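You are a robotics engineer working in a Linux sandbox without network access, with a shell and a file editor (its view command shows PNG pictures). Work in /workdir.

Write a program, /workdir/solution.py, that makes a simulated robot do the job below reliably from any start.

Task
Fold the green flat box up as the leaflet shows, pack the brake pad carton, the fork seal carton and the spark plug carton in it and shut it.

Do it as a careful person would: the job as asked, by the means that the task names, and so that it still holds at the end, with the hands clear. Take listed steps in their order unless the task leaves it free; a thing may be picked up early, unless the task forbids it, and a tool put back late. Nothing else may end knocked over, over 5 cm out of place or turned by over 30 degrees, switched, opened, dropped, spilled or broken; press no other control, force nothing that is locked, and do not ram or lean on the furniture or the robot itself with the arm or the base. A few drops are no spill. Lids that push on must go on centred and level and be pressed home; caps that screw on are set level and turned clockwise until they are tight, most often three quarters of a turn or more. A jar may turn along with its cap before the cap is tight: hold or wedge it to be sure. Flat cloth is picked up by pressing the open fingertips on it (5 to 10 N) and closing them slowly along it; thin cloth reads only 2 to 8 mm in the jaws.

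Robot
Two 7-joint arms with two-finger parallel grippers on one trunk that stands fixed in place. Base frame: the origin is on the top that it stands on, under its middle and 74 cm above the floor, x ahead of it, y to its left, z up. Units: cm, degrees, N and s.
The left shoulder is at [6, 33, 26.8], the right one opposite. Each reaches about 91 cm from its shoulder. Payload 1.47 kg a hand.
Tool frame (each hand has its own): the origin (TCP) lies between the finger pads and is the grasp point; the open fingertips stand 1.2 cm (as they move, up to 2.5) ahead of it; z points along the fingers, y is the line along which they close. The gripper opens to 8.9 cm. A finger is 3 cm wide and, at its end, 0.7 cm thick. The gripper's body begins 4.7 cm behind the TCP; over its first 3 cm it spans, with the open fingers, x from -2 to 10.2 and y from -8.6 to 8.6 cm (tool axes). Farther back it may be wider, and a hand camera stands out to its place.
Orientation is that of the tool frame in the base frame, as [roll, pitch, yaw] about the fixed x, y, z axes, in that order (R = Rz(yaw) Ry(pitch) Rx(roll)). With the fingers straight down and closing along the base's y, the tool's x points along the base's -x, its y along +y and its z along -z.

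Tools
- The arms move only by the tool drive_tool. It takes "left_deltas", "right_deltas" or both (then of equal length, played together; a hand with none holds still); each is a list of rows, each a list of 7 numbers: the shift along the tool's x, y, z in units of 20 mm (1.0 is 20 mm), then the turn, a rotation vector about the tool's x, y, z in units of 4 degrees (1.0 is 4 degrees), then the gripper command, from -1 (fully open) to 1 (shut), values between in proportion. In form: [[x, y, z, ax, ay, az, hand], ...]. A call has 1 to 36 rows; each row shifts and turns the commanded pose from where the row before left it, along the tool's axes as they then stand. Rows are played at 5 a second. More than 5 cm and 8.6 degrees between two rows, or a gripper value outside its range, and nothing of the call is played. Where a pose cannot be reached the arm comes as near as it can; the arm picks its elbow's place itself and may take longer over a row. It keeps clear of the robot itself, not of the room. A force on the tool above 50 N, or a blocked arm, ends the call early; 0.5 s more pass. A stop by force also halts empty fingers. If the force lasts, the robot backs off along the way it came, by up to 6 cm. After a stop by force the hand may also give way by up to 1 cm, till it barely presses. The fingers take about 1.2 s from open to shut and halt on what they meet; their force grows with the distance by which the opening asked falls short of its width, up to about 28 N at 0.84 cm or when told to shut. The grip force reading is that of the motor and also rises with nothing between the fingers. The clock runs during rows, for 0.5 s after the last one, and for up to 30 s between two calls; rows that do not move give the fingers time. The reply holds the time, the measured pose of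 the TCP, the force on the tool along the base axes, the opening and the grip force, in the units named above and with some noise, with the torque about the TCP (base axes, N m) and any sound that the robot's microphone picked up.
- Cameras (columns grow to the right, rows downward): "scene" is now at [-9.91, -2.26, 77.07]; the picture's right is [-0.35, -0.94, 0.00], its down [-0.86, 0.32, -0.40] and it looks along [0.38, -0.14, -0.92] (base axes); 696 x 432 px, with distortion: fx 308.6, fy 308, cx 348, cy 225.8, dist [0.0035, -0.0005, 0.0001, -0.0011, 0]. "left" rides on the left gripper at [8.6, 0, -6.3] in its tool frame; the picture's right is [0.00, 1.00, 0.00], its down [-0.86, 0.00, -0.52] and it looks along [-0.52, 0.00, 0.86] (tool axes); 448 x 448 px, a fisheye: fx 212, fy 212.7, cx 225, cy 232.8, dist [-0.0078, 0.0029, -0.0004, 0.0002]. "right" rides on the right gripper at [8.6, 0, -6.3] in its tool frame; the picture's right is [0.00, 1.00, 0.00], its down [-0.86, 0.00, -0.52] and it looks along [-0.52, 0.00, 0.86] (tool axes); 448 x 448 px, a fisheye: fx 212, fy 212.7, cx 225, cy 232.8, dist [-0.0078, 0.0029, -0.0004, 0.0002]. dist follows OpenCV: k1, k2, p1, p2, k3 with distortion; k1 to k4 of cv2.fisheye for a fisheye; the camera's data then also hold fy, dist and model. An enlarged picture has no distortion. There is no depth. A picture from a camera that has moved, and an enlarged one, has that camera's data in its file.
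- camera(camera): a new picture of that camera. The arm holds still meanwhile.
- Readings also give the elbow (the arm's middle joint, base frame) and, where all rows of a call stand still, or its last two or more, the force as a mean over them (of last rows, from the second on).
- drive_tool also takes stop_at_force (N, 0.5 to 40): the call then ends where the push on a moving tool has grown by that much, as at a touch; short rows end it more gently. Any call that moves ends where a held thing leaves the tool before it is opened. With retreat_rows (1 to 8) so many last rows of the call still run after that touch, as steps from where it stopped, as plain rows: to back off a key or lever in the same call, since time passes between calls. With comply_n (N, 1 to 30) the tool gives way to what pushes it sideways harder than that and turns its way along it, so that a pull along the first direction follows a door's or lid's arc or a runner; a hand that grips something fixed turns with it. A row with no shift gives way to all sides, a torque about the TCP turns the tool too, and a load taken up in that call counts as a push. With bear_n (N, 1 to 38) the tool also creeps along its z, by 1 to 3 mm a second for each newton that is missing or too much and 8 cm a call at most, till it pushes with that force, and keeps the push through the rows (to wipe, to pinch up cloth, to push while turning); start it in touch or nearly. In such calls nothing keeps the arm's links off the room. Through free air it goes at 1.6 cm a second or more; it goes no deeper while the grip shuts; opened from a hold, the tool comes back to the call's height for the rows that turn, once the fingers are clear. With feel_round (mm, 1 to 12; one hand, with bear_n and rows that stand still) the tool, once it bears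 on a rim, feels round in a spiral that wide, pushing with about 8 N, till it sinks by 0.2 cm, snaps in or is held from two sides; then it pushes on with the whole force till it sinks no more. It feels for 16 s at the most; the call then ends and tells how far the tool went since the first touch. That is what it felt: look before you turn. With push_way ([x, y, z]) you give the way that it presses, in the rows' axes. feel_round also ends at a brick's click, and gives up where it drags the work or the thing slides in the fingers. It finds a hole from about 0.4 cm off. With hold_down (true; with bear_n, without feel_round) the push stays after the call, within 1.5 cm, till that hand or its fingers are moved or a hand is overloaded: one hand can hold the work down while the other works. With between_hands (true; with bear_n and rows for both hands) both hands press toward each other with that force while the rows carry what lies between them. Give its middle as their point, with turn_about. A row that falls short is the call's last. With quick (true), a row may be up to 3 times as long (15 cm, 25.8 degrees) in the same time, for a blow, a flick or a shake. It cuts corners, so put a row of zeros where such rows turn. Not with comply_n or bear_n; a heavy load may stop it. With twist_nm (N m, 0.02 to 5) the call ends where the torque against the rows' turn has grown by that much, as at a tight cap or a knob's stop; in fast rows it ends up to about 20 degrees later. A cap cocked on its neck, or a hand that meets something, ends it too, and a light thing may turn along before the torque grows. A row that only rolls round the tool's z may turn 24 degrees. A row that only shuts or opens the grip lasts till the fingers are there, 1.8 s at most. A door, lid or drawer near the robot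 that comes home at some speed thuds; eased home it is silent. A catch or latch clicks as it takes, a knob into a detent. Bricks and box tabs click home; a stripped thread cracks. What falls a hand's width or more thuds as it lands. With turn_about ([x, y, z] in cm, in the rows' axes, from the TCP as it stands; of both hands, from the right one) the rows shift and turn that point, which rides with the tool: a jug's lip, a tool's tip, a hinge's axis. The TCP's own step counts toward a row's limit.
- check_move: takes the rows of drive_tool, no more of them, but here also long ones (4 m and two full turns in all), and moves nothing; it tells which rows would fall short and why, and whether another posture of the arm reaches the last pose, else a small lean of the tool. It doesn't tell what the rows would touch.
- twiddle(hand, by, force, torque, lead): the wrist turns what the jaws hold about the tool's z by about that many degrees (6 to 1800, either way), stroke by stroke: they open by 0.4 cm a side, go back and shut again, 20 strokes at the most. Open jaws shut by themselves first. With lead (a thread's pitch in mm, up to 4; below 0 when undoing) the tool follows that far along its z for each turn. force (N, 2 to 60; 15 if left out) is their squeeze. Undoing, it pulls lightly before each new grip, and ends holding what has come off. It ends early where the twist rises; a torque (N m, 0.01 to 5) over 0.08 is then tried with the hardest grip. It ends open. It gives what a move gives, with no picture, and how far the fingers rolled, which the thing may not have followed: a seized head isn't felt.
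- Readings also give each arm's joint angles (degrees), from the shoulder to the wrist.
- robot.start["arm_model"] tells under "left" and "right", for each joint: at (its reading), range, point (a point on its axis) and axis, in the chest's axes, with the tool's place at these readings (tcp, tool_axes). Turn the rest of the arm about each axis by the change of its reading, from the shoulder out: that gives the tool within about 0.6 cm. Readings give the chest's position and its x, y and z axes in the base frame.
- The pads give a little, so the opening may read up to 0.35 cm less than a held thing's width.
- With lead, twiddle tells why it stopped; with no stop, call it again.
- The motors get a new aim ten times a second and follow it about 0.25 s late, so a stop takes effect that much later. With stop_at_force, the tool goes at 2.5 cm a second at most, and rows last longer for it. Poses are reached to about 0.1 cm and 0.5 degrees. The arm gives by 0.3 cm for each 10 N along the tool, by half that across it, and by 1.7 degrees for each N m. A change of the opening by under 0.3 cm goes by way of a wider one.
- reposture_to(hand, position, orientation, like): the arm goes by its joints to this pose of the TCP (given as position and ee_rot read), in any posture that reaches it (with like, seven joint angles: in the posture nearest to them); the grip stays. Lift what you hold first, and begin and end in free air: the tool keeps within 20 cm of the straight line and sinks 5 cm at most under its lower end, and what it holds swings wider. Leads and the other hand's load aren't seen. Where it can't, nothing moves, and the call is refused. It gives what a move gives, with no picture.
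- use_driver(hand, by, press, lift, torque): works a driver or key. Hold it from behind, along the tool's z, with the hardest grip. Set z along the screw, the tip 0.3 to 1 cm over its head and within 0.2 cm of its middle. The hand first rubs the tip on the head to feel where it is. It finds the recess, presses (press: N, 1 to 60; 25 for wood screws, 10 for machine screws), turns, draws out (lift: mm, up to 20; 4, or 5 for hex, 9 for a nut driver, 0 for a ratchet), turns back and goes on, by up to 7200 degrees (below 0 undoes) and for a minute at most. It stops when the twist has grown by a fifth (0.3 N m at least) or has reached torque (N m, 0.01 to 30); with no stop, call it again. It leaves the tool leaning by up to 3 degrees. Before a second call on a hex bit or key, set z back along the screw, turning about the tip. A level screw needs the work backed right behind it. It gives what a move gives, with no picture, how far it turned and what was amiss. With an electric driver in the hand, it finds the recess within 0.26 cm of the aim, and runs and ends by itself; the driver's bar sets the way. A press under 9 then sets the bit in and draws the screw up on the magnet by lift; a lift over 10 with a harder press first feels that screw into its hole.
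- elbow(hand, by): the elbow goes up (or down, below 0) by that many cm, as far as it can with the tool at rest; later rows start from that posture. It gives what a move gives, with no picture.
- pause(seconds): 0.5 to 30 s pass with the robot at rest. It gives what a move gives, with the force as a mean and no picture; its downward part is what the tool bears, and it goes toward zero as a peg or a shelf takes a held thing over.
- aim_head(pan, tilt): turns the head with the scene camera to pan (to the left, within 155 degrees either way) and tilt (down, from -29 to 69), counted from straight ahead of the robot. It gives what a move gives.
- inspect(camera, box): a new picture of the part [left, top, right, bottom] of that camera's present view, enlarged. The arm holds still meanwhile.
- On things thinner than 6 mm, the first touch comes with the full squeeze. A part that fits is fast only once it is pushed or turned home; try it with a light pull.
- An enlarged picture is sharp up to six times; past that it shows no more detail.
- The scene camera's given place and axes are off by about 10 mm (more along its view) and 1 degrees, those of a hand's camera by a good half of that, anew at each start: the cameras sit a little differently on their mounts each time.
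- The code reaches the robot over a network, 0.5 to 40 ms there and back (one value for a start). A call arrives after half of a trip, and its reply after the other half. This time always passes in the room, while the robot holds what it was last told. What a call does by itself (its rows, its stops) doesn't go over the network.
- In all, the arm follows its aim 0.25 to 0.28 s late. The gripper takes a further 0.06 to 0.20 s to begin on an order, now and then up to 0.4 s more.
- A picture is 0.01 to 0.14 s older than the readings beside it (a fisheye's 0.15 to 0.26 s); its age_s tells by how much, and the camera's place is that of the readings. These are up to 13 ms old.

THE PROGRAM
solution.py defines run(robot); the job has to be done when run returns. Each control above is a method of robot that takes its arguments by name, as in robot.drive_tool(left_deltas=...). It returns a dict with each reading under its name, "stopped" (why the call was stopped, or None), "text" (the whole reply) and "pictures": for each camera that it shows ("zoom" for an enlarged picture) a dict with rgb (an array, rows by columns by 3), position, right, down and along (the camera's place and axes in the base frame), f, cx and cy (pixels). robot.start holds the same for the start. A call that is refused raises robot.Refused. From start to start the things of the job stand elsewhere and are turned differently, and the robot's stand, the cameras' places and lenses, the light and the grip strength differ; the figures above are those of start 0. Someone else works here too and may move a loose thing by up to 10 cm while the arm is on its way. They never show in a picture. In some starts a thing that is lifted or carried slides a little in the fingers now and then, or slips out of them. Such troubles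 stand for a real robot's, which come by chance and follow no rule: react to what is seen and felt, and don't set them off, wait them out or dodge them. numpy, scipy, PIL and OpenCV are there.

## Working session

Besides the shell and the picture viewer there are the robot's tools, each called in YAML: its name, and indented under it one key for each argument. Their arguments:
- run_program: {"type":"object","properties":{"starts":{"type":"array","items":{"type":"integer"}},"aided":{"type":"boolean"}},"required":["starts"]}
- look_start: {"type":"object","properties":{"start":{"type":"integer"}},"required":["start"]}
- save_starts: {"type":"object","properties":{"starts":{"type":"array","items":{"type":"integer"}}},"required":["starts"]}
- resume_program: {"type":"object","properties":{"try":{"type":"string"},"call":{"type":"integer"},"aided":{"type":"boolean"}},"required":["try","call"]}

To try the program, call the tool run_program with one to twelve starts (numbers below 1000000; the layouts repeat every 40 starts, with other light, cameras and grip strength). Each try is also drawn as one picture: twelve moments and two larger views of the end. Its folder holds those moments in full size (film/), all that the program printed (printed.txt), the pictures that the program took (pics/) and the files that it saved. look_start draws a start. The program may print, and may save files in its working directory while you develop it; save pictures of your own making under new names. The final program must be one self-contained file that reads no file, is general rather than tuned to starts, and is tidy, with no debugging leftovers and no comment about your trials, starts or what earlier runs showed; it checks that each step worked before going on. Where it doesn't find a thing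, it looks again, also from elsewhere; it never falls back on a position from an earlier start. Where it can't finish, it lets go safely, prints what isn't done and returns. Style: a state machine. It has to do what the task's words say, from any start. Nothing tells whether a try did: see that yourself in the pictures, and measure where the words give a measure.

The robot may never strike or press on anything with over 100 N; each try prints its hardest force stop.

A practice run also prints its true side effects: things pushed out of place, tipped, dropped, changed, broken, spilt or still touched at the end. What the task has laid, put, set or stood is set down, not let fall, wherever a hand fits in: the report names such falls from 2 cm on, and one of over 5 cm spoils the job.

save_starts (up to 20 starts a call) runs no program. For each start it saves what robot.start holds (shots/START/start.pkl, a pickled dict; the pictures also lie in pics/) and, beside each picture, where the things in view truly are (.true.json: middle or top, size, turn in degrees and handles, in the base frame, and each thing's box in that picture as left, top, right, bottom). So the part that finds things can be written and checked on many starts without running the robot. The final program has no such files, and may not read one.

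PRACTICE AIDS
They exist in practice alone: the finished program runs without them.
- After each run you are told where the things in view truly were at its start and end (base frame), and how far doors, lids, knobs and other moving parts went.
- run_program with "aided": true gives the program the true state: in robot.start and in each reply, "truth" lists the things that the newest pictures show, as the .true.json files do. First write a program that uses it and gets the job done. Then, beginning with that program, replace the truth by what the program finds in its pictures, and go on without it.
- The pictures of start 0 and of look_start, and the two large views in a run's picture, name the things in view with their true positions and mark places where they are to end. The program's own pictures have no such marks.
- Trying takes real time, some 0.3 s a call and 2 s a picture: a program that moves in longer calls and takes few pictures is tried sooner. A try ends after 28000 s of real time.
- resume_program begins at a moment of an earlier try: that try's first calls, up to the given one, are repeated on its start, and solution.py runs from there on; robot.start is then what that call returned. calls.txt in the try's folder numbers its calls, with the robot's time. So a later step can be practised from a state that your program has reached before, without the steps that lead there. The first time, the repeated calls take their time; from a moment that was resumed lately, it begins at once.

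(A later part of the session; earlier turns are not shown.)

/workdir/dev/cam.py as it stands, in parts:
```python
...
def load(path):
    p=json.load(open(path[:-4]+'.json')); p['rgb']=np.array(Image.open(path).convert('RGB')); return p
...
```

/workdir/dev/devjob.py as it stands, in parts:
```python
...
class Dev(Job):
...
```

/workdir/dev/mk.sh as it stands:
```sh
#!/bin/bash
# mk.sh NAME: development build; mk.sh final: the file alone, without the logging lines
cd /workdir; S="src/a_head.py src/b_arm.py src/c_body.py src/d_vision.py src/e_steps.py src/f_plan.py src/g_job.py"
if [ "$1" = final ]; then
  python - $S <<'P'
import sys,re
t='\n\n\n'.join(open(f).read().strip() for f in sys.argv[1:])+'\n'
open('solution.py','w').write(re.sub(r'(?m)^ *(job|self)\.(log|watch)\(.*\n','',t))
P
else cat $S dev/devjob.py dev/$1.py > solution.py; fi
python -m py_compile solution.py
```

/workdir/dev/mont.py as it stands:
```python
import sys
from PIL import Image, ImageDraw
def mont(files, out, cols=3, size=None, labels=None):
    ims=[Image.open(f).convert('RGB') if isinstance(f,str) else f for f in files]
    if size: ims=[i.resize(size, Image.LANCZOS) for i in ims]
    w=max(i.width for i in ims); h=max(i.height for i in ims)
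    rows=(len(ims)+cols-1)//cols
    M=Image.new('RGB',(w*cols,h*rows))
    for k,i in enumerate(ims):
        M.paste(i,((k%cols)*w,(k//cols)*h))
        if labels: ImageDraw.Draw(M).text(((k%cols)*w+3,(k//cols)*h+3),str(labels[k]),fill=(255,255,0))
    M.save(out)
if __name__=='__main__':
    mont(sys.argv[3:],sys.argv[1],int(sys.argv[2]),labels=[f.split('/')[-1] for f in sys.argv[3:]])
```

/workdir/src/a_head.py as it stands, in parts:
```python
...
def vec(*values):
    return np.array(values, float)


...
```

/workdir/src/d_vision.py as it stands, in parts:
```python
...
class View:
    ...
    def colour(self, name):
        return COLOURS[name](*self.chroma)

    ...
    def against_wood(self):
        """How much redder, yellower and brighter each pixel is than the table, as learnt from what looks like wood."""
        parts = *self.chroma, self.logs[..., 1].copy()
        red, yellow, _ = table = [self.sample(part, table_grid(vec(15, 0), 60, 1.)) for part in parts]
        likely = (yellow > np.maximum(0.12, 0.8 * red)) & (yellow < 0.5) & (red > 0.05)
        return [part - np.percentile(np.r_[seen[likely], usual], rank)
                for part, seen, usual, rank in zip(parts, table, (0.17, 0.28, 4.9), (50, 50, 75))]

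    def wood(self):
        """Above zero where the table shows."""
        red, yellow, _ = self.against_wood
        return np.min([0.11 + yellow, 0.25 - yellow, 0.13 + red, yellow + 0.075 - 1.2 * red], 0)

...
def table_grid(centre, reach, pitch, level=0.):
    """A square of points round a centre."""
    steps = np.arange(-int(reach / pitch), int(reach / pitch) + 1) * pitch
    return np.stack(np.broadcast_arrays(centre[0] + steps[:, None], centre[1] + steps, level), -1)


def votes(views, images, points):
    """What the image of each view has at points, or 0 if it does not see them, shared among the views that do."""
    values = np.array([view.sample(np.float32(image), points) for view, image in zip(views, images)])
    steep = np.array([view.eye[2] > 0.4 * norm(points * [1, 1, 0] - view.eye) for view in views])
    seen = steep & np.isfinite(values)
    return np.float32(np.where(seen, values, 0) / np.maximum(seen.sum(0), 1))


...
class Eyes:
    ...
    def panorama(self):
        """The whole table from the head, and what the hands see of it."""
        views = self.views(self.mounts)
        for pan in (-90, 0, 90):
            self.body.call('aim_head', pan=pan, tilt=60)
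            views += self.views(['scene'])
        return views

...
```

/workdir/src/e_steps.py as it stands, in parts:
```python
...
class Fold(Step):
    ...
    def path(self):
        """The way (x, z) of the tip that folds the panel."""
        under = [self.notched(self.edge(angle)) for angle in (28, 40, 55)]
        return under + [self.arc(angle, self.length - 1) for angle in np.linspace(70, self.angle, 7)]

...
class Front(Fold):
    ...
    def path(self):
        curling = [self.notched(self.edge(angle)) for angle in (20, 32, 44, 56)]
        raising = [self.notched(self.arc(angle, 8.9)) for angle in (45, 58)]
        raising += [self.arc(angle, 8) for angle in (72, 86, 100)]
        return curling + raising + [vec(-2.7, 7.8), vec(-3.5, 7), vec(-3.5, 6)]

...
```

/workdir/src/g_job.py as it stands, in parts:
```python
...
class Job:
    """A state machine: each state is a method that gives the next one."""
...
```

```bash
cd /workdir; export OMP_NUM_THREADS=1 OPENBLAS_NUM_THREADS=1; cat dev/vis.py; cat /tmp/m2.py; ls /tmp/*.py | tr '\n' ' '; ls shots | tr '\n' ' '; ls -d runs/*/ | wc -l; for d in runs/*/; do [ -f $d/shot005.pkl ] && echo -n "$(basename $d) "; done
```

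```text
import sys,glob,pickle,time; sys.path.insert(0,'/workdir/dev')
exec(''.join(open(f'/workdir/src/{n}.py').read() for n in('a_head','b_arm','d_vision')))
from PIL import Image
from mont import mont
np.set_printoptions(precision=2,suppress=True,linewidth=200)
def short(n): return ''.join(w[0] for w in n.split()).upper()
def blockers(arms,reading,own):
    B=[]
    for h,a in arms.items():
        b=np.c_[a.balls(np.array(reading[h+'_joint angles'],float),reading[h+'_gripper_width']),ARM_RADII]
        B+=[np.delete(b,slice(8,len(HAND_BALLS)+2),0) if h==own else b,[(*a.foot[:2],z,6) for z in (0,12)]]
    return (np.concatenate(B),)
def shots(run):
    S=[pickle.load(open(f,'rb')) for f in sorted(glob.glob(f'/workdir/runs/{run}/shot*.pkl'))]
    arms={h:Arm(S[0]['model'],h) for h in HANDS}; mounts={n:np.zeros(6) for n in('scene',*HANDS)}
    for d in S:
        (n,p),=d['pictures'].items(); d['name']=n; d['view']=View(p,mounts[n],*blockers(arms,d['reading'],n))
        b=d['truth']['green flat box']; d['place']=vec(*b['centre'][:2],b['yaw']); d['fresh']=any(t['name']=='green flat box' for t in d['now'])
        d['angles']={k:float(d['truth'].get('green flat box '+k,{}).get('now',0)) for k in PANELS}
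    return S,mounts
def draw(view,card=None,scale=2,reach=0.3):
    im=(view.picture['rgb']*(0.45+0.55*view.open[...,None])).astype('u1'); im=cv2.resize(im,None,fx=scale,fy=scale,interpolation=cv2.INTER_CUBIC)
    if card:
        o,P,A,px,m=card.borders(view,reach)
        for (u,v),e,p in zip((view.pixels(P)+.5)*scale-.5,m,px):
            cv2.circle(im,(int(u*16),int(v*16)),20,(255,255,0) if abs(e)<2.5*np.hypot(.08,.8*p) else (255,0,255),-1,cv2.LINE_AA,4)
    return Image.fromarray(im)
def survey(i):
    import truth
    pics,T,st=pickle.load(open(f'/workdir/runs/062_start{i}/survey.pkl','rb')); arms={h:Arm(st,h) for h in HANDS}; M={n:np.zeros(6) for n in('scene',*HANDS)}
    V=[View(p,M[p['name']],*blockers(arms,st,p['name'])) for p in pics]
    return V,M,T,arms,st
SURVEYS=(0,23,1,5,33,20,7,9,16,31,27,12)
CART={'brake pad carton':('red',(7.8,5,2.2)),'fork seal carton':('blue',(5,5,2.)),'spark plug carton':('yellow',(8.8,2.5,2.3))}
def cuboid(size): return np.array(list(itertools.product((-.5,.5),(-.5,.5),(0,1))))*size
def at(t): return vec(*t['centre'][:2],t['yaw'])
import sys,pickle,time,glob
import numpy as np
def go(srcdir,run):
    G={'__name__':'__main__'}; exec(''.join(open(f).read()+'\n' for f in sorted(glob.glob(srcdir+'/*.py'))),G)
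    d='/workdir/runs/'+run
    shots=[pickle.load(open(f'{d}/shot{i:03d}.pkl','rb')) for i in range(6)]
    class R:
        Refused=KeyError
        def __init__(s): s.start=shots[0]['model']; s.i=0
        def pause(s,**k): return {}
        def aim_head(s,**k): return {}
        def camera(s,camera):
            s.i+=1; return dict(shots[s.i-1]['reading'],pictures=shots[s.i-1]['pictures'])
    G['Chart']=lambda *a:1
    j=G['Job'](R()); j.survey(); r=j.body.room
    return np.r_[j.place,r.yaw,r.low,r.high,r.leaflet,np.concatenate([c.place for c in j.cartons]),j.eyes.mounts['scene']]
for run in sys.argv[1:]:
    try: a,b=go('/workdir/old/src_0810',run),go('/workdir/src',run); print(run,np.abs(a-b).max())
    except Exception as e: print(run,repr(e))
/tmp/c1.py /tmp/d2.py /tmp/d3.py /tmp/d4.py /tmp/dbg.py /tmp/dbg1.py /tmp/e1.py /tmp/e2.py /tmp/e3.py /tmp/ed1.py /tmp/ed2.py /tmp/m1.py /tmp/m2.py /tmp/m3.py /tmp/mast.py /tmp/plan11.py /tmp/plan31.py /tmp/plan33.py /tmp/plan8.py /tmp/prof.py /tmp/sh.py /tmp/t.py /tmp/t1.py /tmp/t2.py /tmp/v1.py /tmp/v2.py /tmp/v3.py /tmp/w1.py /tmp/w10.py /tmp/w2.py /tmp/w3.py /tmp/w4.py /tmp/w5.py /tmp/w6.py /tmp/w7.py /tmp/w8.py /tmp/w9.py /tmp/x1.py /tmp/x2.py /tmp/x3.py /tmp/x4.py /tmp/x5.py /tmp/x6.py /tmp/y1.py /tmp/y2.py /tmp/y3.py /tmp/y4.py /tmp/y5.py /tmp/y6.py /tmp/y7.py /tmp/z1.py /tmp/z2.py /tmp/z3.py /tmp/z4.py /tmp/z5.py /tmp/z6.py /tmp/z7.py /tmp/z8.py 0 1 10 1000 1001 1002 1003 1004 1005 1006 1007 1008 1009 1010 1011 1012 1013 1014 1015 1016 1017 1018 1019 1020 1021 1022 1023 1024 1025 1026 1027 1028 1029 1030 1031 1032 1033 1034 1035 1036 1037 1038 1039 11 12 13 14 15 16 17 18 19 2 20 21 22 23 24 25 26 27 28 29 3 30 31 32 33 34 35 36 37 38 39 4 5 6 7 8 9 172
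037_start8 038_start8 042_start11 042_start8 043_start0 043_start25 043_start40 043_start65 044_start48 044_start8 045_start8 046_start8 047_start48 047_start8 049_start8 050_start0 050_start120 050_start40 050_start80 051_start8 052_start128 052_start48 052_start88 053_start128 053_start48 053_start88 054_start128 054_start168 054_start208 054_start248 054_start48 054_start88 055_start128 055_start168 055_start208 055_start48 055_start88 056_start128 056_start168 056_start33 056_start48 056_start73 056_start88 057_start113 057_start128 057_start153 057_start33 057_start48 057_start73 057_start8 057_start88 058_start113 058_start33 058_start48 058_start73 058_start8 058_start88 061_start113 061_start128 061_start153 061_start33 061_start48 061_start73 061_start8 061_start88 064_start0 064_start12 064_start15 064_start2 064_start23 064_start27 064_start3 064_start7 064_start8 064_start9 065_start11 065_start12 065_start16 065_start2 065_start23 065_start24 065_start25 065_start3 065_start33 065_start49 068_start41 068_start44 068_start45 068_start46 068_start51 068_start53 068_start54 068_start59 068_start63 068_start73 069_start46 069_start57 069_start58 069_start60 069_start61 069_start62 069_start66 069_start68 069_start71 069_start76 
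```

```bash
cd /workdir; export OMP_NUM_THREADS=1 OPENBLAS_NUM_THREADS=1; cat > dev/pano.py <<'E'
import sys,pickle,time,glob; sys.path.insert(0,'/workdir/dev')
import numpy as np
from PIL import Image
from mont import mont
np.set_printoptions(precision=1,suppress=True,linewidth=200)
exec(''.join(open(f).read()+'\n' for f in sorted(glob.glob('/workdir/src/*.py'))))
def pano(run,first=0):
    d='/workdir/runs/'+run
    shots=[pickle.load(open(f'{d}/shot{i:03d}.pkl','rb')) for i in range(first,first+6)]
    class R:
        Refused=KeyError
        def __init__(s): s.start=shots[0]['model']; s.i=0
        def pause(s,**k): return {}
        def aim_head(s,**k): return {}
        def camera(s,camera):
            s.i+=1; return dict(shots[s.i-1]['reading'],pictures=shots[s.i-1]['pictures'])
    j=Job(R()); return j,j.eyes.panorama(),shots[-1]['truth']
def allruns():
    seen={}
    for f in sorted(glob.glob('/workdir/runs/*/shot005.pkl')):
        r=f.split('/')[-2]
        if int(r[:3])>=64 and pickle.load(open(f,'rb'))['truth']: seen[r[4:]]=r
    return list(seen.values())
E
cat > /tmp/p1.py <<'E'
exec(open('/workdir/dev/pano.py').read())
ims=[];L=[]
for run in sys.argv[1:]:
    j,V,T=pano(run); g=table_grid(vec(0,0),125,0.5)
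    top=votes(V,[np.sign(np.maximum(v.wood(),v.colour('green'))) for v in V],g).sum(0)
    rgb=np.stack([votes(V[3:],[v.picture['rgb'][...,c] for v in V[3:]],g).sum(0) for c in range(3)],-1)
    ims+=[Image.fromarray(np.uint8(np.clip(rgb*1.6,0,255))[::-1,::-1]),Image.fromarray(np.uint8(128+127*top)[::-1,::-1])];L+=[run,'']
    for k in (0,1):
        a=votes(V,[v.against_wood[k] for v in V],g).sum(0); ims+=[Image.fromarray(np.uint8(np.clip(128+500*a,0,255))[::-1,::-1])];L+=[str(k)]
mont(ims,'view/a.png',4,labels=L)
E
python /tmp/p1.py 069_start66 069_start68
```

```text
(no output)
```

View /workdir/view/a.png

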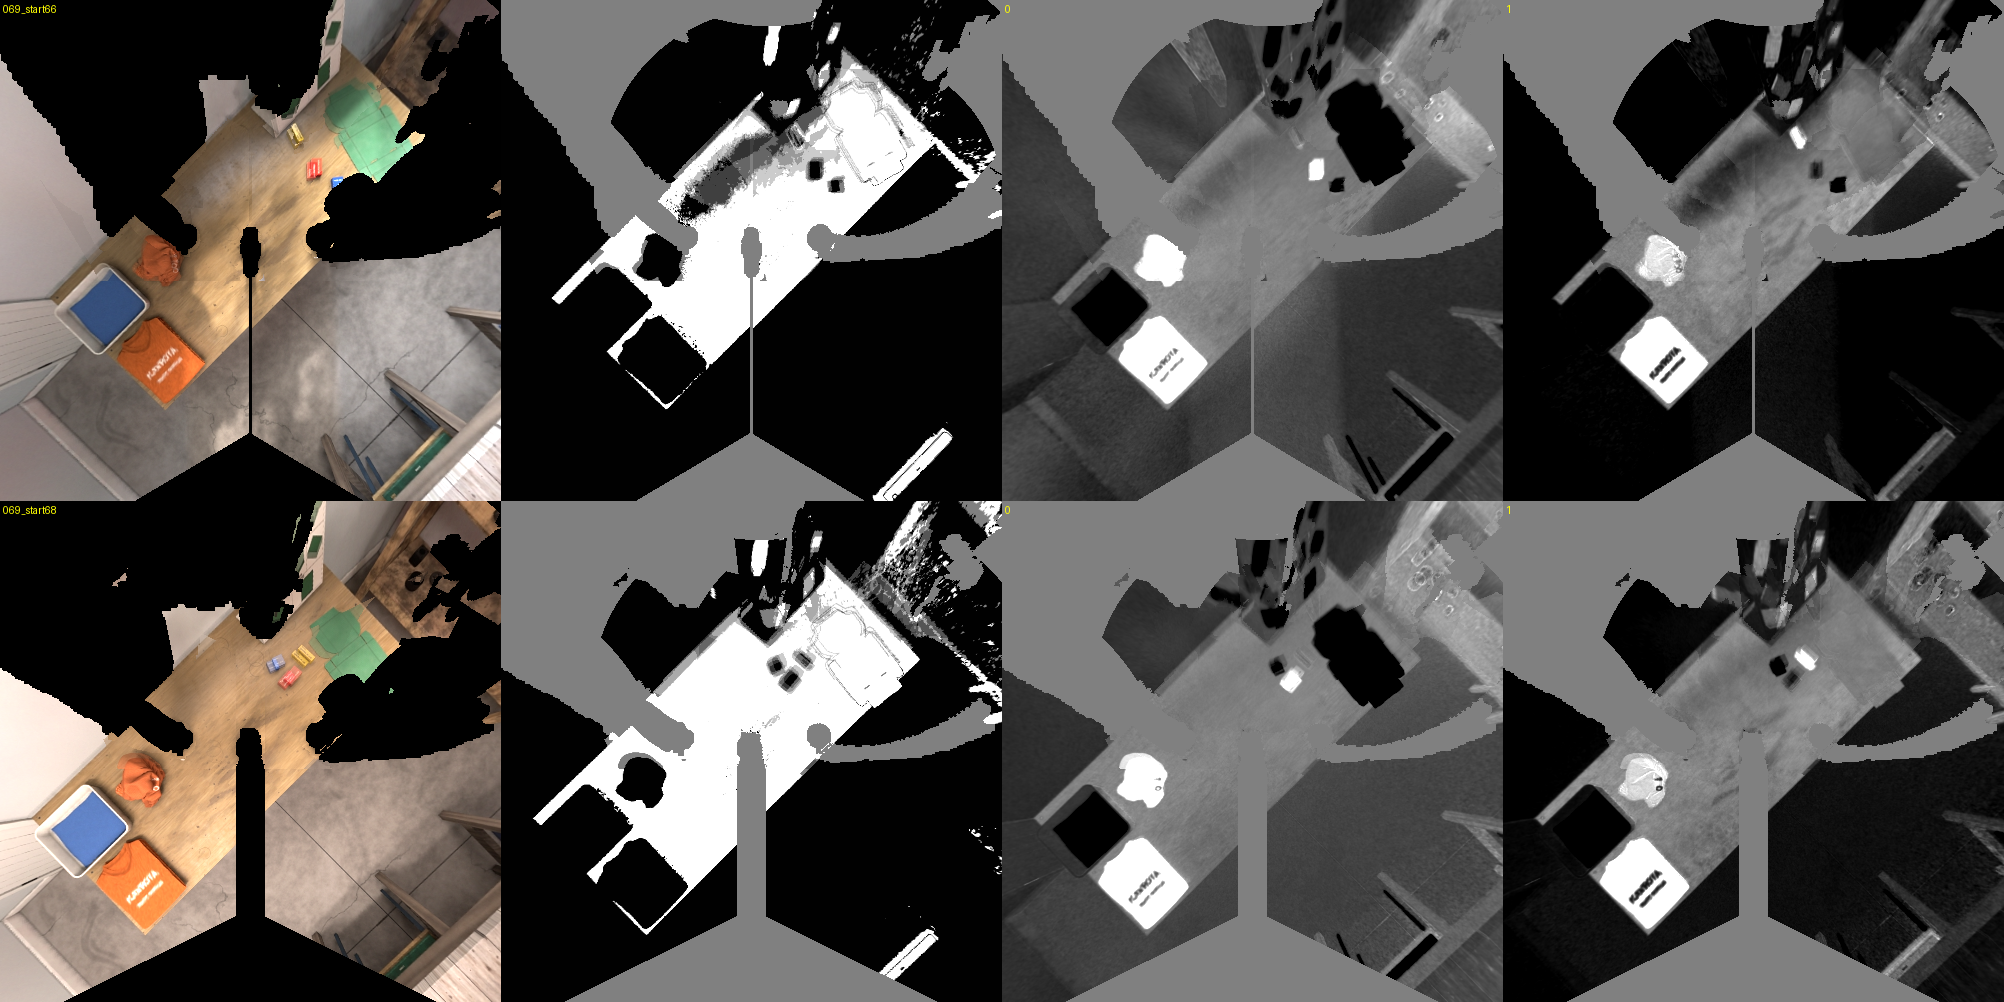

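```bash
cd /workdir; cp -r src old/src_1210; cat dev/none.py; cat dev/ed.py; cat > dev/look.py <<'E'
def run(robot):
    Dev(robot).eyes.panorama()
E
bash dev/mk.sh look; grep -nE "135|157|on wall|tucked| 159| 162| 165| 168| 171| 173|entered|alone|pressed|STOP" runs/069_start68/log.txt | tail -62 | head -24 | cut -c1-170; for s in 57 76; do echo $s; grep -nE "^ *(135|157|on wall|tucked|159|162|165|168|171|173|entered|alone|pressed|STOP)" runs/069_start$s/log.txt | tail -15 | cut -c1-150; done
```

```text
def sub(p,pairs):
    p='/workdir/'+p; s=open(p).read()
    for a,b in pairs:
        assert s.count(a)==1,(p,a,s.count(a)); s=s.replace(a,b)
    open(p,'w').write(s)
def between(p,a,b,new):
    p='/workdir/'+p; s=open(p).read(); i=s.index(a); j=s.index(b,i) if b else len(s); open(p,'w').write(s[:i]+new+s[j:])
12: STOP in row 7 (right hand): changed by as much as was asked
18: STOP in row 8 (right hand): changed by as much as was asked
24: STOP in row 8 (left hand): changed by as much as was asked
114: STOP in row 1 (right hand): the held thing left the tool
116: STOP in row 1 (right hand): the held thing left the tool
128: STOP in row 2 (right hand): the held thing left the tool
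129: STOP in row 1 (right hand): the held thing left the tool
133: STOP in row 1 (right hand): the held thing left the tool
135: STOP in row 1 (right hand): the held thing left the tool
152: felt 4.3 t709 r tip[7.1 22.3 1.2] F[2 -1 4] H[-6 -0 17] | d[0.1 -0.1] RLW=157
192: STOP in row 8 (left hand): changed by as much as was asked
199: STOP in row 8 (right hand): changed by as much as was asked
206: STOP in row 8 (left hand): changed by as much as was asked
215: on wall[0.2 -7.3 5.4] t1008 l tip[9.1 15.6 17.2] F[0 -1 0] H[-3 1 14] w3.2 | d[0 -0.3] 
217: 135 t1024 l tip[-0.1 5 9.7] F[1 2 1] H[-2 -2 12] | d[0 -0.3] BW=91 L=41
218: 157 t1028 l tip[0.1 5.8 6.7] F[-0 0 5] H[-0 -2 0] | d[0.1 -0.4] L=59
219: on wall[-0 -6.9 5.3] t1032 l tip[0.1 5.8 6.7] F[0 1 5] H[-6 -3 13] | d[0.1 -0.4] LF=88
220: tucked t1032 l tip[0.1 5.8 6.7] F[0 1 5] H[-6 -3 13] | d[0.1 -0.4] 
221: 159 t1034 l tip[0.4 4.8 7.2] F[-1 12 7] H[-2 -6 9] | d[0.3 -0.6] LBE=102 LF=90 RBE=102
222: 162 t1035 l tip[0.6 3.8 7.4] F[-2 19 14] H[ 2 -11 6] | d[0.4 -1.2] LBE=113 L=57 LF=98 RBE=113
223: 165 t1036 l tip[0.7 3.3 7.5] F[-2 21 17] H[-0 -14 7] | d[0.5 -1.7] LBE=116 LF=102 RBE=115
224: entered t1036 l tip[0.7 3.3 7.5] F[-2 21 17] H[-0 -14 7] | d[0.5 -1.7] 
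225: alone t1037 l tip[0.1 2.6 6.8] F[2 2 2] H[-0 0 -1] | d[0.1 -2.6] LBE=100 L=64 LF=60 RBE=100
226: pressed t1045 l tip[0.2 -1.2 6.3] F[1 7 11] H[-1 -3 0] | d[0.3 -4.6] L=75 LF=107
57
233: STOP in row 8 (left hand): changed by as much as was asked
242: on wall[0.2 -7 5.5] t1092 r tip[-9.3 15.5 16.9] F[0 1 -0] H[-1 -2 14] w3.2 | d[0 -0.2] 
244: 135 t1106 r tip[-0.1 4.8 9.5] F[0 1 2] H[-1 -2 13] | d[0 -0.2] BW=90 LBE=90 L=43
245: 157 t1111 r tip[-0.2 5.8 6.3] F[1 -1 3] H[0 0 -0] | d[0 -0.2] L=65
246: on wall[-0.1 -6.7 5.3] t1116 r tip[-0.2 6 6.4] F[1 2 5] H[-4 -5 13] | d[0 -0.2] LF=99
247: tucked t1116 r tip[-0.2 6 6.4] F[1 2 5] H[-4 -5 13] | d[0 -0.2] 
248: 159 t1117 r tip[-0.3 4.6 7.1] F[-1 9 5] H[-3 -7 14] | d[0 -0.2] LBE=92 L=63
249: 162 t1118 r tip[-0.3 3.4 6.9] F[-0 4 5] H[-4 -6 14] | d[0 -0.2] LBE=94 L=69 LF=106 RBE=93
250: 165 t1119 r tip[-0.2 2.8 6.8] F[-1 5 4] H[-3 -6 14] | d[0 -0.2] L=72 LF=109
251: 168 t1120 r tip[-0.2 2.1 6.6] F[-1 4 5] H[-3 -5 14] | d[0 -0.2] L=75
252: 171 t1121 r tip[-0.3 2.1 6.5] F[1 5 9] H[-4 -6 14] | d[0 -0.2] LF=111
253: 173 t1122 r tip[-0.3 2.1 6.4] F[6 5 14] H[-3 -4 15] | d[0 -0.2] 
254: entered t1122 r tip[-0.3 2.1 6.4] F[6 5 14] H[-3 -4 15] | d[0 -0.2] 
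255: alone t1123 r tip[-0.3 1.8 5.9] F[0 1 4] H[-1 1 -0] | d[0 -0.2] L=83 LF=95
256: pressed t1134 r tip[-0.2 -1.3 5.1] F[1 -3 12] H[0 0 -0] | d[0 -0.2] BW=88 LBE=90 L=95 LF=85 RBE=89
76
217: STOP in row 3 (right hand): passed its limit at 50 N 
231: on wall[0 -7.2 5.3] t1042 l tip[8.1 23.8 10 ] F[-0 -0 -0] H[-4 -2 12] | d[0.1 -0 ] BW=16 L=16 LF=46 RLW=86
233: 135 t1056 l tip[-0 4.8 9.6] F[-0 1 2] H[-2 -2 12] | d[0.1 -0 ] BW=80 L=59
234: 157 t1060 l tip[-0 5.6 6.4] F[-1 0 3] H[0 -1 -0] | d[0.1 -0 ] BW=86 L=71
235: on wall[0 -6.7 5.2] t1065 l tip[0 5.7 6.7] F[-2 1 6] H[-6 -1 14] | d[0.1 -0 ] L=68 LF=92
236: tucked t1065 l tip[0 5.7 6.7] F[-2 1 6] H[-6 -1 14] | d[0.1 -0 ] 
237: 159 t1066 l tip[0.2 4.4 6.8] F[-0 5 4] H[-4 -3 12] | d[0.2 -0 ] BW=91 LBE=94 LF=100
238: 162 t1068 l tip[0.2 3.3 6.9] F[0 7 4] H[-4 -4 13] | d[0.2 -0 ] L=70 LF=104
239: 165 t1068 l tip[0 2.5 6.8] F[1 3 4] H[-4 -4 13] | d[0.2 -0 ] L=73 LF=106
240: 168 t1069 l tip[0 1.9 6.7] F[-1 3 5] H[-4 -3 13] | d[0.2 -0 ] L=75
241: 171 t1070 l tip[0 1.8 6.5] F[-1 5 7] H[-5 -3 12] | d[0.2 -0 ] 
242: 173 t1071 l tip[0.1 1.7 6.4] F[-2 5 8] H[-4 -3 13] | d[0.2 -0 ] L=78 LF=108
243: entered t1071 l tip[0.1 1.7 6.4] F[-2 5 8] H[-4 -3 13] | d[0.2 -0 ] 
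244: alone t1072 l tip[0.1 1.6 6.2] F[1 2 4] H[1 -1 -1] | d[0.2 -0.1] L=81 LF=96
245: pressed t1082 l tip[-0 -1.5 5.1] F[-0 2 10] H[1 -0 -0] | d[0.2 -0.1] BW=89 LBE=90 L=93 LF=86 RLW=88
```

run_program:
  starts: [2026,2029,2030,2034,2035,2037,2038,2039,2010,2032,2066,2028]
  aided: true

```text
start 2026: the program ran to its end; ended at 10 s after 13 calls; force stops 0; side effects: none; picture: runs/070_start2026/film.png
truly, at the start (base frame, cm): green flat box middle [52.4, -60.1, 0.2], turned -60.0 degrees; brake pad carton middle [39.6, -30.6, 1.1], turned 0.0 degrees; green flat box inside top [52.5, -60.0, 0.3], turned -60.0 degrees; fork seal carton middle [32.1, -40.9, 1.0], turned 96.0 degrees; spark plug carton middle [55.9, -21.4, 1.2], turned 27.0 degrees; green flat box left front ear middle [37.0, -55.1, 0.2], turned to -0.0 degrees (shut 90.0, open 0.0); green flat box left side middle [46.3, -49.7, 0.2], turned to 0.0 degrees (shut 90.0, open 0.0); green flat box front wall middle [43.2, -65.4, 0.2], turned to -0.0 degrees (shut 90.0, open 0.0); green flat box wall top middle [40.9, -66.8, 0.2], turned to -0.0 degrees (shut 90.0, open 0.0); green flat box inner wall middle [38.5, -68.2, 0.2], turned to 0.0 degrees (shut 90.0, open 0.0); green flat box left back ear middle [55.4, -44.4, 0.2], turned to 0.0 degrees (shut 90.0, open 0.0); green flat box back wall middle [61.5, -54.8, 0.2], turned to -0.0 degrees (shut 90.0, open 0.0); box leaflet middle [78.5, -20.7, 13.3], turned -44.0 degrees; green flat box right front ear middle [49.2, -75.9, 0.2], turned to -0.0 degrees (shut 90.0, open 0.0); green flat box right side middle [58.4, -70.5, 0.2], turned to 0.0 degrees (shut 90.0, open 0.0)
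truly, at the end (base frame, cm): green flat box middle [52.4, -60.1, 0.2], turned -60.0 degrees; brake pad carton middle [39.6, -30.6, 1.1], turned 0.0 degrees; green flat box inside top [52.5, -60.0, 0.3], turned -60.0 degrees; fork seal carton middle [32.1, -40.9, 1.0], turned 96.0 degrees; spark plug carton middle [55.9, -21.4, 1.2], turned 27.0 degrees; green flat box left front ear middle [37.0, -55.1, 0.2], turned to -0.0 degrees (shut 90.0, open 0.0); green flat box left side middle [46.3, -49.7, 0.2], turned to 0.0 degrees (shut 90.0, open 0.0); green flat box front wall middle [43.2, -65.4, 0.2], turned to -0.0 degrees (shut 90.0, open 0.0); green flat box wall top middle [40.9, -66.8, 0.2], turned to -0.0 degrees (shut 90.0, open 0.0); green flat box inner wall middle [38.5, -68.2, 0.2], turned to 0.0 degrees (shut 90.0, open 0.0); green flat box left back ear middle [55.4, -44.4, 0.2], turned to 0.0 degrees (shut 90.0, open 0.0); green flat box back wall middle [61.5, -54.8, 0.2], turned to -0.0 degrees (shut 90.0, open 0.0); box leaflet middle [78.5, -20.7, 13.3], turned -44.0 degrees; green flat box right front ear middle [49.2, -75.9, 0.2], turned to -0.0 degrees (shut 90.0, open 0.0); green flat box right side middle [58.4, -70.5, 0.2], turned to 0.0 degrees (shut 90.0, open 0.0)
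truly, parts that move: green flat box left front ear turns from 90 (shut) to 0 (open) degrees: -0 at the start, -0 to -0 on the way, -0 at the end; green flat box left side turns from 90 (shut) to 0 (open) degrees: 0 at the start, 0 to 0 on the way, 0 at the end; green flat box front wall turns from 90 (shut) to 0 (open) degrees: -0 at the start, -0 to -0 on the way, -0 at the end; green flat box wall top turns from 90 (shut) to 0 (open) degrees: -0 at the start, -0 to -0 on the way, -0 at the end; green flat box inner wall turns from 90 (shut) to 0 (open) degrees: 0 at the start, 0 to 0 on the way, 0 at the end; green flat box left back ear turns from 90 (shut) to 0 (open) degrees: 0 at the start, 0 to 0 on the way, 0 at the end; green flat box back wall turns from 90 (shut) to 0 (open) degrees: -0 at the start, -0 to -0 on the way, -0 at the end; green flat box right front ear turns from 90 (shut) to 0 (open) degrees: -0 at the start, -0 to -0 on the way, -0 at the end

start 2029: the program ran to its end; ended at 11 s after 13 calls; force stops 0; side effects: none; picture: runs/070_start2029/film.png
truly, at the start (base frame, cm): green flat box middle [50.4, -57.2, 0.2], turned -50.0 degrees; brake pad carton middle [41.1, -32.9, 1.1], turned -44.0 degrees; green flat box inside top [50.5, -57.1, 0.3], turned -50.0 degrees; fork seal carton middle [34.2, -43.1, 1.0], turned 9.0 degrees; spark plug carton middle [52.3, -22.5, 1.2], turned -97.0 degrees; green flat box left side middle [42.6, -48.0, 0.2], turned to 0.0 degrees (shut 90.0, open 0.0); green flat box left back ear middle [50.6, -41.2, 0.2], turned to 0.0 degrees (shut 90.0, open 0.0); green flat box left front ear middle [34.4, -55.0, 0.2], turned to -0.0 degrees (shut 90.0, open 0.0); box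 leaflet middle [76.6, -21.1, 13.3], turned -43.0 degrees; green flat box left lid wing middle [59.2, -35.3, 0.2], turned to 0.0 degrees (shut 90.0, open 0.0); green flat box back wall middle [58.4, -50.4, 0.2], turned to -0.0 degrees (shut 90.0, open 0.0); green flat box front wall middle [42.3, -64.1, 0.2], turned to -0.0 degrees (shut 90.0, open 0.0); green flat box wall top middle [40.2, -65.8, 0.2], turned to -0.0 degrees (shut 90.0, open 0.0); green flat box inner wall middle [38.2, -67.6, 0.2], turned to 0.0 degrees (shut 90.0, open 0.0); green flat box lid middle [66.1, -43.9, 0.2], turned to 0.0 degrees (shut 90.0, open 0.0)
truly, at the end (base frame, cm): green flat box middle [50.4, -57.2, 0.2], turned -50.0 degrees; brake pad carton middle [41.1, -32.9, 1.1], turned -44.0 degrees; green flat box inside top [50.5, -57.1, 0.3], turned -50.0 degrees; fork seal carton middle [34.2, -43.1, 1.0], turned 9.0 degrees; spark plug carton middle [52.3, -22.5, 1.2], turned -97.0 degrees; green flat box left side middle [42.6, -48.0, 0.2], turned to 0.0 degrees (shut 90.0, open 0.0); green flat box left back ear middle [50.6, -41.2, 0.2], turned to 0.0 degrees (shut 90.0, open 0.0); green flat box left front ear middle [34.4, -55.0, 0.2], turned to -0.0 degrees (shut 90.0, open 0.0); box leaflet middle [76.6, -21.1, 13.3], turned -43.0 degrees; green flat box left lid wing middle [59.2, -35.3, 0.2], turned to 0.0 degrees (shut 90.0, open 0.0); green flat box back wall middle [58.4, -50.4, 0.2], turned to -0.0 degrees (shut 90.0, open 0.0); green flat box front wall middle [42.3, -64.1, 0.2], turned to -0.0 degrees (shut 90.0, open 0.0); green flat box wall top middle [40.2, -65.8, 0.2], turned to -0.0 degrees (shut 90.0, open 0.0); green flat box inner wall middle [38.2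, -67.6, 0.2], turned to 0.0 degrees (shut 90.0, open 0.0); green flat box lid middle [66.1, -43.9, 0.2], turned to 0.0 degrees (shut 90.0, open 0.0)
truly, parts that move: green flat box left side turns from 90 (shut) to 0 (open) degrees: 0 at the start, 0 to 0 on the way, 0 at the end; green flat box left back ear turns from 90 (shut) to 0 (open) degrees: 0 at the start, 0 to 0 on the way, 0 at the end; green flat box left front ear turns from 90 (shut) to 0 (open) degrees: -0 at the start, -0 to -0 on the way, -0 at the end; green flat box left lid wing turns from 90 (shut) to 0 (open) degrees: 0 at the start, 0 to 0 on the way, 0 at the end; green flat box back wall turns from 90 (shut) to 0 (open) degrees: -0 at the start, -0 to -0 on the way, -0 at the end; green flat box front wall turns from 90 (shut) to 0 (open) degrees: -0 at the start, -0 to -0 on the way, -0 at the end; green flat box wall top turns from 90 (shut) to 0 (open) degrees: -0 at the start, -0 to -0 on the way, -0 at the end; green flat box inner wall turns from 90 (shut) to 0 (open) degrees: 0 at the start, 0 to 0 on the way, 0 at the end

start 2030: the program ran to its end; ended at 10 s after 13 calls; force stops 0; side effects: none; picture: runs/070_start2030/film.png
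truly, at the start (base frame, cm): green flat box middle [44.6, -52.4, 0.2], turned -60.0 degrees; brake pad carton middle [33.1, -27.4, 1.1], turned 167.0 degrees; green flat box inside top [44.8, -52.3, 0.3], turned -60.0 degrees; fork seal carton middle [49.5, -17.3, 1.0], turned 124.0 degrees; spark plug carton middle [48.2, -29.0, 1.2], turned -158.0 degrees; green flat box left side middle [38.7, -41.9, 0.2], turned to 0.0 degrees (shut 90.0, open 0.0); green flat box back wall middle [53.8, -47.2, 0.2], turned to -0.0 degrees (shut 90.0, open 0.0); green flat box front wall middle [35.4, -57.6, 0.2], turned to -0.0 degrees (shut 90.0, open 0.0); green flat box left back ear middle [47.8, -36.8, 0.2], turned to 0.0 degrees (shut 90.0, open 0.0); green flat box left front ear middle [29.3, -47.2, 0.2], turned to -0.0 degrees (shut 90.0, open 0.0); green flat box wall top middle [33.1, -59.0, 0.2], turned to -0.0 degrees (shut 90.0, open 0.0); box leaflet middle [76.5, -18.2, 13.3], turned -46.0 degrees; green flat box inner wall middle [30.7, -60.3, 0.2], turned to 0.0 degrees (shut 90.0, open 0.0); green flat box right side middle [50.6, -62.9, 0.2], turned to 0.0 degrees (shut 90.0, open 0.0); green flat box right back ear middle [59.7, -57.7, 0.2], turned to 0.0 degrees (shut 90.0, open 0.0); green flat box right front ear middle [41.2, -68.2, 0.2], turned to -0.0 degrees (shut 90.0, open 0.0)
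truly, at the end (base frame, cm): green flat box middle [44.6, -52.4, 0.2], turned -60.0 degrees; brake pad carton middle [33.1, -27.4, 1.1], turned 167.0 degrees; green flat box inside top [44.8, -52.3, 0.3], turned -60.0 degrees; fork seal carton middle [49.5, -17.3, 1.0], turned 124.0 degrees; spark plug carton middle [48.2, -29.0, 1.2], turned -158.0 degrees; green flat box left side middle [38.7, -41.9, 0.2], turned to 0.0 degrees (shut 90.0, open 0.0); green flat box back wall middle [53.8, -47.2, 0.2], turned to -0.0 degrees (shut 90.0, open 0.0); green flat box front wall middle [35.4, -57.6, 0.2], turned to -0.0 degrees (shut 90.0, open 0.0); green flat box left back ear middle [47.8, -36.8, 0.2], turned to 0.0 degrees (shut 90.0, open 0.0); green flat box left front ear middle [29.3, -47.2, 0.2], turned to -0.0 degrees (shut 90.0, open 0.0); green flat box wall top middle [33.1, -59.0, 0.2], turned to -0.0 degrees (shut 90.0, open 0.0); box leaflet middle [76.5, -18.2, 13.3], turned -46.0 degrees; green flat box inner wall middle [30.7, -60.3, 0.2], turned to 0.0 degrees (shut 90.0, open 0.0); green flat box right side middle [50.6, -62.9, 0.2], turned to 0.0 degrees (shut 90.0, open 0.0); green flat box right back ear middle [59.7, -57.7, 0.2], turned to 0.0 degrees (shut 90.0, open 0.0); green flat box right front ear middle [41.2, -68.2, 0.2], turned to -0.0 degrees (shut 90.0, open 0.0)
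truly, parts that move: green flat box left side turns from 90 (shut) to 0 (open) degrees: 0 at the start, 0 to 0 on the way, 0 at the end; green flat box back wall turns from 90 (shut) to 0 (open) degrees: -0 at the start, -0 to -0 on the way, -0 at the end; green flat box front wall turns from 90 (shut) to 0 (open) degrees: -0 at the start, -0 to -0 on the way, -0 at the end; green flat box left back ear turns from 90 (shut) to 0 (open) degrees: 0 at the start, 0 to 0 on the way, 0 at the end; green flat box left front ear turns from 90 (shut) to 0 (open) degrees: -0 at the start, -0 to -0 on the way, -0 at the end; green flat box wall top turns from 90 (shut) to 0 (open) degrees: -0 at the start, -0 to -0 on the way, -0 at the end; green flat box inner wall turns from 90 (shut) to 0 (open) degrees: 0 at the start, 0 to 0 on the way, 0 at the end; green flat box right side turns from 90 (shut) to 0 (open) degrees: 0 at the start, 0 to 0 on the way, 0 at the end

start 2034: the program ran to its end; ended at 10 s after 13 calls; force stops 0; side effects: none; picture: runs/070_start2034/film.png
truly, at the start (base frame, cm): green flat box middle [49.9, -58.8, 0.2], turned -51.0 degrees; brake pad carton middle [51.5, -32.6, 1.1], turned 138.0 degrees; green flat box inside top [50.0, -58.7, 0.3], turned -51.0 degrees; fork seal carton middle [40.8, -27.3, 1.0], turned 22.0 degrees; spark plug carton middle [31.8, -48.9, 1.2], turned 21.0 degrees; green flat box left side middle [42.3, -49.4, 0.2], turned to 0.0 degrees (shut 90.0, open 0.0); green flat box left front ear middle [34.0, -56.2, 0.2], turned to -0.0 degrees (shut 90.0, open 0.0); green flat box left back ear middle [50.5, -42.8, 0.2], turned to 0.0 degrees (shut 90.0, open 0.0); green flat box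 front wall middle [41.7, -65.5, 0.2], turned to -0.0 degrees (shut 90.0, open 0.0); green flat box wall top middle [39.6, -67.2, 0.2], turned to -0.0 degrees (shut 90.0, open 0.0); green flat box back wall middle [58.1, -52.2, 0.2], turned to -0.0 degrees (shut 90.0, open 0.0); green flat box inner wall middle [37.5, -68.9, 0.2], turned to 0.0 degrees (shut 90.0, open 0.0); green flat box left lid wing middle [59.2, -37.1, 0.2], turned to 0.0 degrees (shut 90.0, open 0.0); green flat box lid middle [65.9, -45.8, 0.2], turned to 0.0 degrees (shut 90.0, open 0.0); green flat box right side middle [57.5, -68.2, 0.2], turned to 0.0 degrees (shut 90.0, open 0.0); green flat box right front ear middle [49.1, -74.9, 0.2], turned to -0.0 degrees (shut 90.0, open 0.0)
truly, at the end (base frame, cm): green flat box middle [49.9, -58.8, 0.2], turned -51.0 degrees; brake pad carton middle [51.5, -32.6, 1.1], turned 138.0 degrees; green flat box inside top [50.0, -58.7, 0.3], turned -51.0 degrees; fork seal carton middle [40.8, -27.3, 1.0], turned 22.0 degrees; spark plug carton middle [31.8, -48.9, 1.2], turned 21.0 degrees; green flat box left side middle [42.3, -49.4, 0.2], turned to 0.0 degrees (shut 90.0, open 0.0); green flat box left front ear middle [34.0, -56.2, 0.2], turned to -0.0 degrees (shut 90.0, open 0.0); green flat box left back ear middle [50.5, -42.8, 0.2], turned to 0.0 degrees (shut 90.0, open 0.0); green flat box front wall middle [41.7, -65.5, 0.2], turned to -0.0 degrees (shut 90.0, open 0.0); green flat box wall top middle [39.6, -67.2, 0.2], turned to -0.0 degrees (shut 90.0, open 0.0); green flat box back wall middle [58.1, -52.2, 0.2], turned to -0.0 degrees (shut 90.0, open 0.0); green flat box inner wall middle [37.5, -68.9, 0.2], turned to 0.0 degrees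 (shut 90.0, open 0.0); green flat box left lid wing middle [59.2, -37.1, 0.2], turned to 0.0 degrees (shut 90.0, open 0.0); green flat box lid middle [65.9, -45.8, 0.2], turned to 0.0 degrees (shut 90.0, open 0.0); green flat box right side middle [57.5, -68.2, 0.2], turned to 0.0 degrees (shut 90.0, open 0.0); green flat box right front ear middle [49.1, -74.9, 0.2], turned to -0.0 degrees (shut 90.0, open 0.0)
truly, parts that move: green flat box left side turns from 90 (shut) to 0 (open) degrees: 0 at the start, 0 to 0 on the way, 0 at the end; green flat box left front ear turns from 90 (shut) to 0 (open) degrees: -0 at the start, -0 to -0 on the way, -0 at the end; green flat box left back ear turns from 90 (shut) to 0 (open) degrees: 0 at the start, 0 to 0 on the way, 0 at the end; green flat box front wall turns from 90 (shut) to 0 (open) degrees: -0 at the start, -0 to -0 on the way, -0 at the end; green flat box wall top turns from 90 (shut) to 0 (open) degrees: -0 at the start, -0 to -0 on the way, -0 at the end; green flat box back wall turns from 90 (shut) to 0 (open) degrees: -0 at the start, -0 to -0 on the way, -0 at the end; green flat box inner wall turns from 90 (shut) to 0 (open) degrees: 0 at the start, 0 to 0 on the way, 0 at the end; green flat box left lid wing turns from 90 (shut) to 0 (open) degrees: 0 at the start, 0 to 0 on the way, 0 at the end

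start 2035: the program ran to its end; ended at 10 s after 13 calls; force stops 0; side effects: none; picture: runs/070_start2035/film.png
truly, at the start (base frame, cm): green flat box middle [51.4, -56.4, 0.2], turned -53.0 degrees; brake pad carton middle [34.3, -27.5, 1.1], turned 150.0 degrees; green flat box inside top [51.5, -56.3, 0.3], turned -53.0 degrees; fork seal carton middle [44.4, -23.9, 1.0], turned -104.0 degrees; spark plug carton middle [30.5, -36.7, 1.2], turned 147.0 degrees; green flat box left side middle [44.1, -46.7, 0.2], turned to 0.0 degrees (shut 90.0, open 0.0); green flat box left front ear middle [35.5, -53.2, 0.2], turned to -0.0 degrees (shut 90.0, open 0.0); green flat box left back ear middle [52.5, -40.4, 0.2], turned to 0.0 degrees (shut 90.0, open 0.0); green flat box front wall middle [42.9, -62.7, 0.2], turned to -0.0 degrees (shut 90.0, open 0.0); green flat box back wall middle [59.8, -50.0, 0.2], turned to -0.0 degrees (shut 90.0, open 0.0); green flat box wall top middle [40.7, -64.4, 0.2], turned to -0.0 degrees (shut 90.0, open 0.0); green flat box inner wall middle [38.6, -66.0, 0.2], turned to 0.0 degrees (shut 90.0, open 0.0); green flat box left lid wing middle [61.4, -34.9, 0.2], turned to 0.0 degrees (shut 90.0, open 0.0); green flat box right side middle [58.6, -66.0, 0.2], turned to 0.0 degrees (shut 90.0, open 0.0); green flat box lid middle [67.8, -43.9, 0.2], turned to 0.0 degrees (shut 90.0, open 0.0); green flat box right front ear middle [50.1, -72.5, 0.2], turned to -0.0 degrees (shut 90.0, open 0.0)
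truly, at the end (base frame, cm): green flat box middle [51.4, -56.4, 0.2], turned -53.0 degrees; brake pad carton middle [34.3, -27.5, 1.1], turned 150.0 degrees; green flat box inside top [51.5, -56.3, 0.3], turned -53.0 degrees; fork seal carton middle [44.4, -23.9, 1.0], turned -104.0 degrees; spark plug carton middle [30.5, -36.7, 1.2], turned 147.0 degrees; green flat box left side middle [44.1, -46.7, 0.2], turned to 0.0 degrees (shut 90.0, open 0.0); green flat box left front ear middle [35.5, -53.2, 0.2], turned to -0.0 degrees (shut 90.0, open 0.0); green flat box left back ear middle [52.5, -40.4, 0.2], turned to 0.0 degrees (shut 90.0, open 0.0); green flat box front wall middle [42.9, -62.7, 0.2], turned to -0.0 degrees (shut 90.0, open 0.0); green flat box back wall middle [59.8, -50.0, 0.2], turned to -0.0 degrees (shut 90.0, open 0.0); green flat box wall top middle [40.7, -64.4, 0.2], turned to -0.0 degrees (shut 90.0, open 0.0); green flat box inner wall middle [38.6, -66.0, 0.2], turned to 0.0 degrees (shut 90.0, open 0.0); green flat box left lid wing middle [61.4, -34.9, 0.2], turned to 0.0 degrees (shut 90.0, open 0.0); green flat box right side middle [58.6, -66.0, 0.2], turned to 0.0 degrees (shut 90.0, open 0.0); green flat box lid middle [67.8, -43.9, 0.2], turned to 0.0 degrees (shut 90.0, open 0.0); green flat box right front ear middle [50.1, -72.5, 0.2], turned to -0.0 degrees (shut 90.0, open 0.0)
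truly, parts that move: green flat box left side turns from 90 (shut) to 0 (open) degrees: 0 at the start, 0 to 0 on the way, 0 at the end; green flat box left front ear turns from 90 (shut) to 0 (open) degrees: -0 at the start, -0 to -0 on the way, -0 at the end; green flat box left back ear turns from 90 (shut) to 0 (open) degrees: 0 at the start, 0 to 0 on the way, 0 at the end; green flat box front wall turns from 90 (shut) to 0 (open) degrees: -0 at the start, -0 to -0 on the way, -0 at the end; green flat box back wall turns from 90 (shut) to 0 (open) degrees: -0 at the start, -0 to -0 on the way, -0 at the end; green flat box wall top turns from 90 (shut) to 0 (open) degrees: -0 at the start, -0 to -0 on the way, -0 at the end; green flat box inner wall turns from 90 (shut) to 0 (open) degrees: 0 at the start, 0 to 0 on the way, 0 at the end; green flat box left lid wing turns from 90 (shut) to 0 (open) degrees: 0 at the start, 0 to 0 on the way, 0 at the end

start 2037: the program ran to its end; ended at 10 s after 13 calls; force stops 0; side effects: none; picture: runs/070_start2037/film.png
truly, at the start (base frame, cm): green flat box middle [52.3, -63.8, 0.2], turned -35.0 degrees; brake pad carton middle [41.3, -44.0, 1.1], turned -170.0 degrees; green flat box inside top [52.4, -63.6, 0.3], turned -35.0 degrees; fork seal carton middle [50.5, -17.8, 1.0], turned -11.0 degrees; spark plug carton middle [43.3, -31.6, 1.2], turned 47.0 degrees; green flat box left back ear middle [48.5, -48.2, 0.2], turned to 0.0 degrees (shut 90.0, open 0.0); green flat box left side middle [42.4, -56.8, 0.2], turned to 0.0 degrees (shut 90.0, open 0.0); green flat box left lid wing middle [55.3, -40.3, 0.2], turned to 0.0 degrees (shut 90.0, open 0.0); green flat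 box back wall middle [58.4, -55.1, 0.2], turned to -0.0 degrees (shut 90.0, open 0.0); green flat box left front ear middle [36.2, -65.6, 0.2], turned to -0.0 degrees (shut 90.0, open 0.0); green flat box lid middle [64.2, -46.9, 0.2], turned to 0.0 degrees (shut 90.0, open 0.0); green flat box front wall middle [46.2, -72.4, 0.2], turned to -0.0 degrees (shut 90.0, open 0.0); green flat box wall top middle [44.6, -74.7, 0.2], turned to -0.0 degrees (shut 90.0, open 0.0); green flat box inner wall middle [43.0, -76.8, 0.2], turned to -0.0 degrees (shut 90.0, open 0.0); green flat box lid flap middle [69.7, -39.1, 0.2], turned to 0.0 degrees (shut 90.0, open 0.0); green flat box right back ear middle [68.2, -62.1, 0.2], turned to 0.0 degrees (shut 90.0, open 0.0)
truly, at the end (base frame, cm): green flat box middle [52.3, -63.8, 0.2], turned -35.0 degrees; brake pad carton middle [41.3, -44.0, 1.1], turned -170.0 degrees; green flat box inside top [52.4, -63.6, 0.3], turned -35.0 degrees; fork seal carton middle [50.5, -17.8, 1.0], turned -11.0 degrees; spark plug carton middle [43.3, -31.6, 1.2], turned 47.0 degrees; green flat box left back ear middle [48.5, -48.2, 0.2], turned to 0.0 degrees (shut 90.0, open 0.0); green flat box left side middle [42.4, -56.8, 0.2], turned to 0.0 degrees (shut 90.0, open 0.0); green flat box left lid wing middle [55.3, -40.3, 0.2], turned to 0.0 degrees (shut 90.0, open 0.0); green flat box back wall middle [58.4, -55.1, 0.2], turned to -0.0 degrees (shut 90.0, open 0.0); green flat box left front ear middle [36.2, -65.6, 0.2], turned to -0.0 degrees (shut 90.0, open 0.0); green flat box lid middle [64.2, -46.9, 0.2], turned to 0.0 degrees (shut 90.0, open 0.0); green flat box front wall middle [46.2, -72.4, 0.2], turned to -0.0 degrees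 (shut 90.0, open 0.0); green flat box wall top middle [44.6, -74.7, 0.2], turned to -0.0 degrees (shut 90.0, open 0.0); green flat box inner wall middle [43.0, -76.8, 0.2], turned to -0.0 degrees (shut 90.0, open 0.0); green flat box lid flap middle [69.7, -39.1, 0.2], turned to 0.0 degrees (shut 90.0, open 0.0); green flat box right back ear middle [68.2, -62.1, 0.2], turned to 0.0 degrees (shut 90.0, open 0.0)
truly, parts that move: green flat box left back ear turns from 90 (shut) to 0 (open) degrees: 0 at the start, 0 to 0 on the way, 0 at the end; green flat box left side turns from 90 (shut) to 0 (open) degrees: 0 at the start, 0 to 0 on the way, 0 at the end; green flat box left lid wing turns from 90 (shut) to 0 (open) degrees: 0 at the start, 0 to 0 on the way, 0 at the end; green flat box back wall turns from 90 (shut) to 0 (open) degrees: -0 at the start, -0 to -0 on the way, -0 at the end; green flat box left front ear turns from 90 (shut) to 0 (open) degrees: -0 at the start, -0 to -0 on the way, -0 at the end; green flat box lid turns from 90 (shut) to 0 (open) degrees: 0 at the start, 0 to 0 on the way, 0 at the end; green flat box front wall turns from 90 (shut) to 0 (open) degrees: -0 at the start, -0 to -0 on the way, -0 at the end; green flat box wall top turns from 90 (shut) to 0 (open) degrees: -0 at the start, -0 to -0 on the way, -0 at the end

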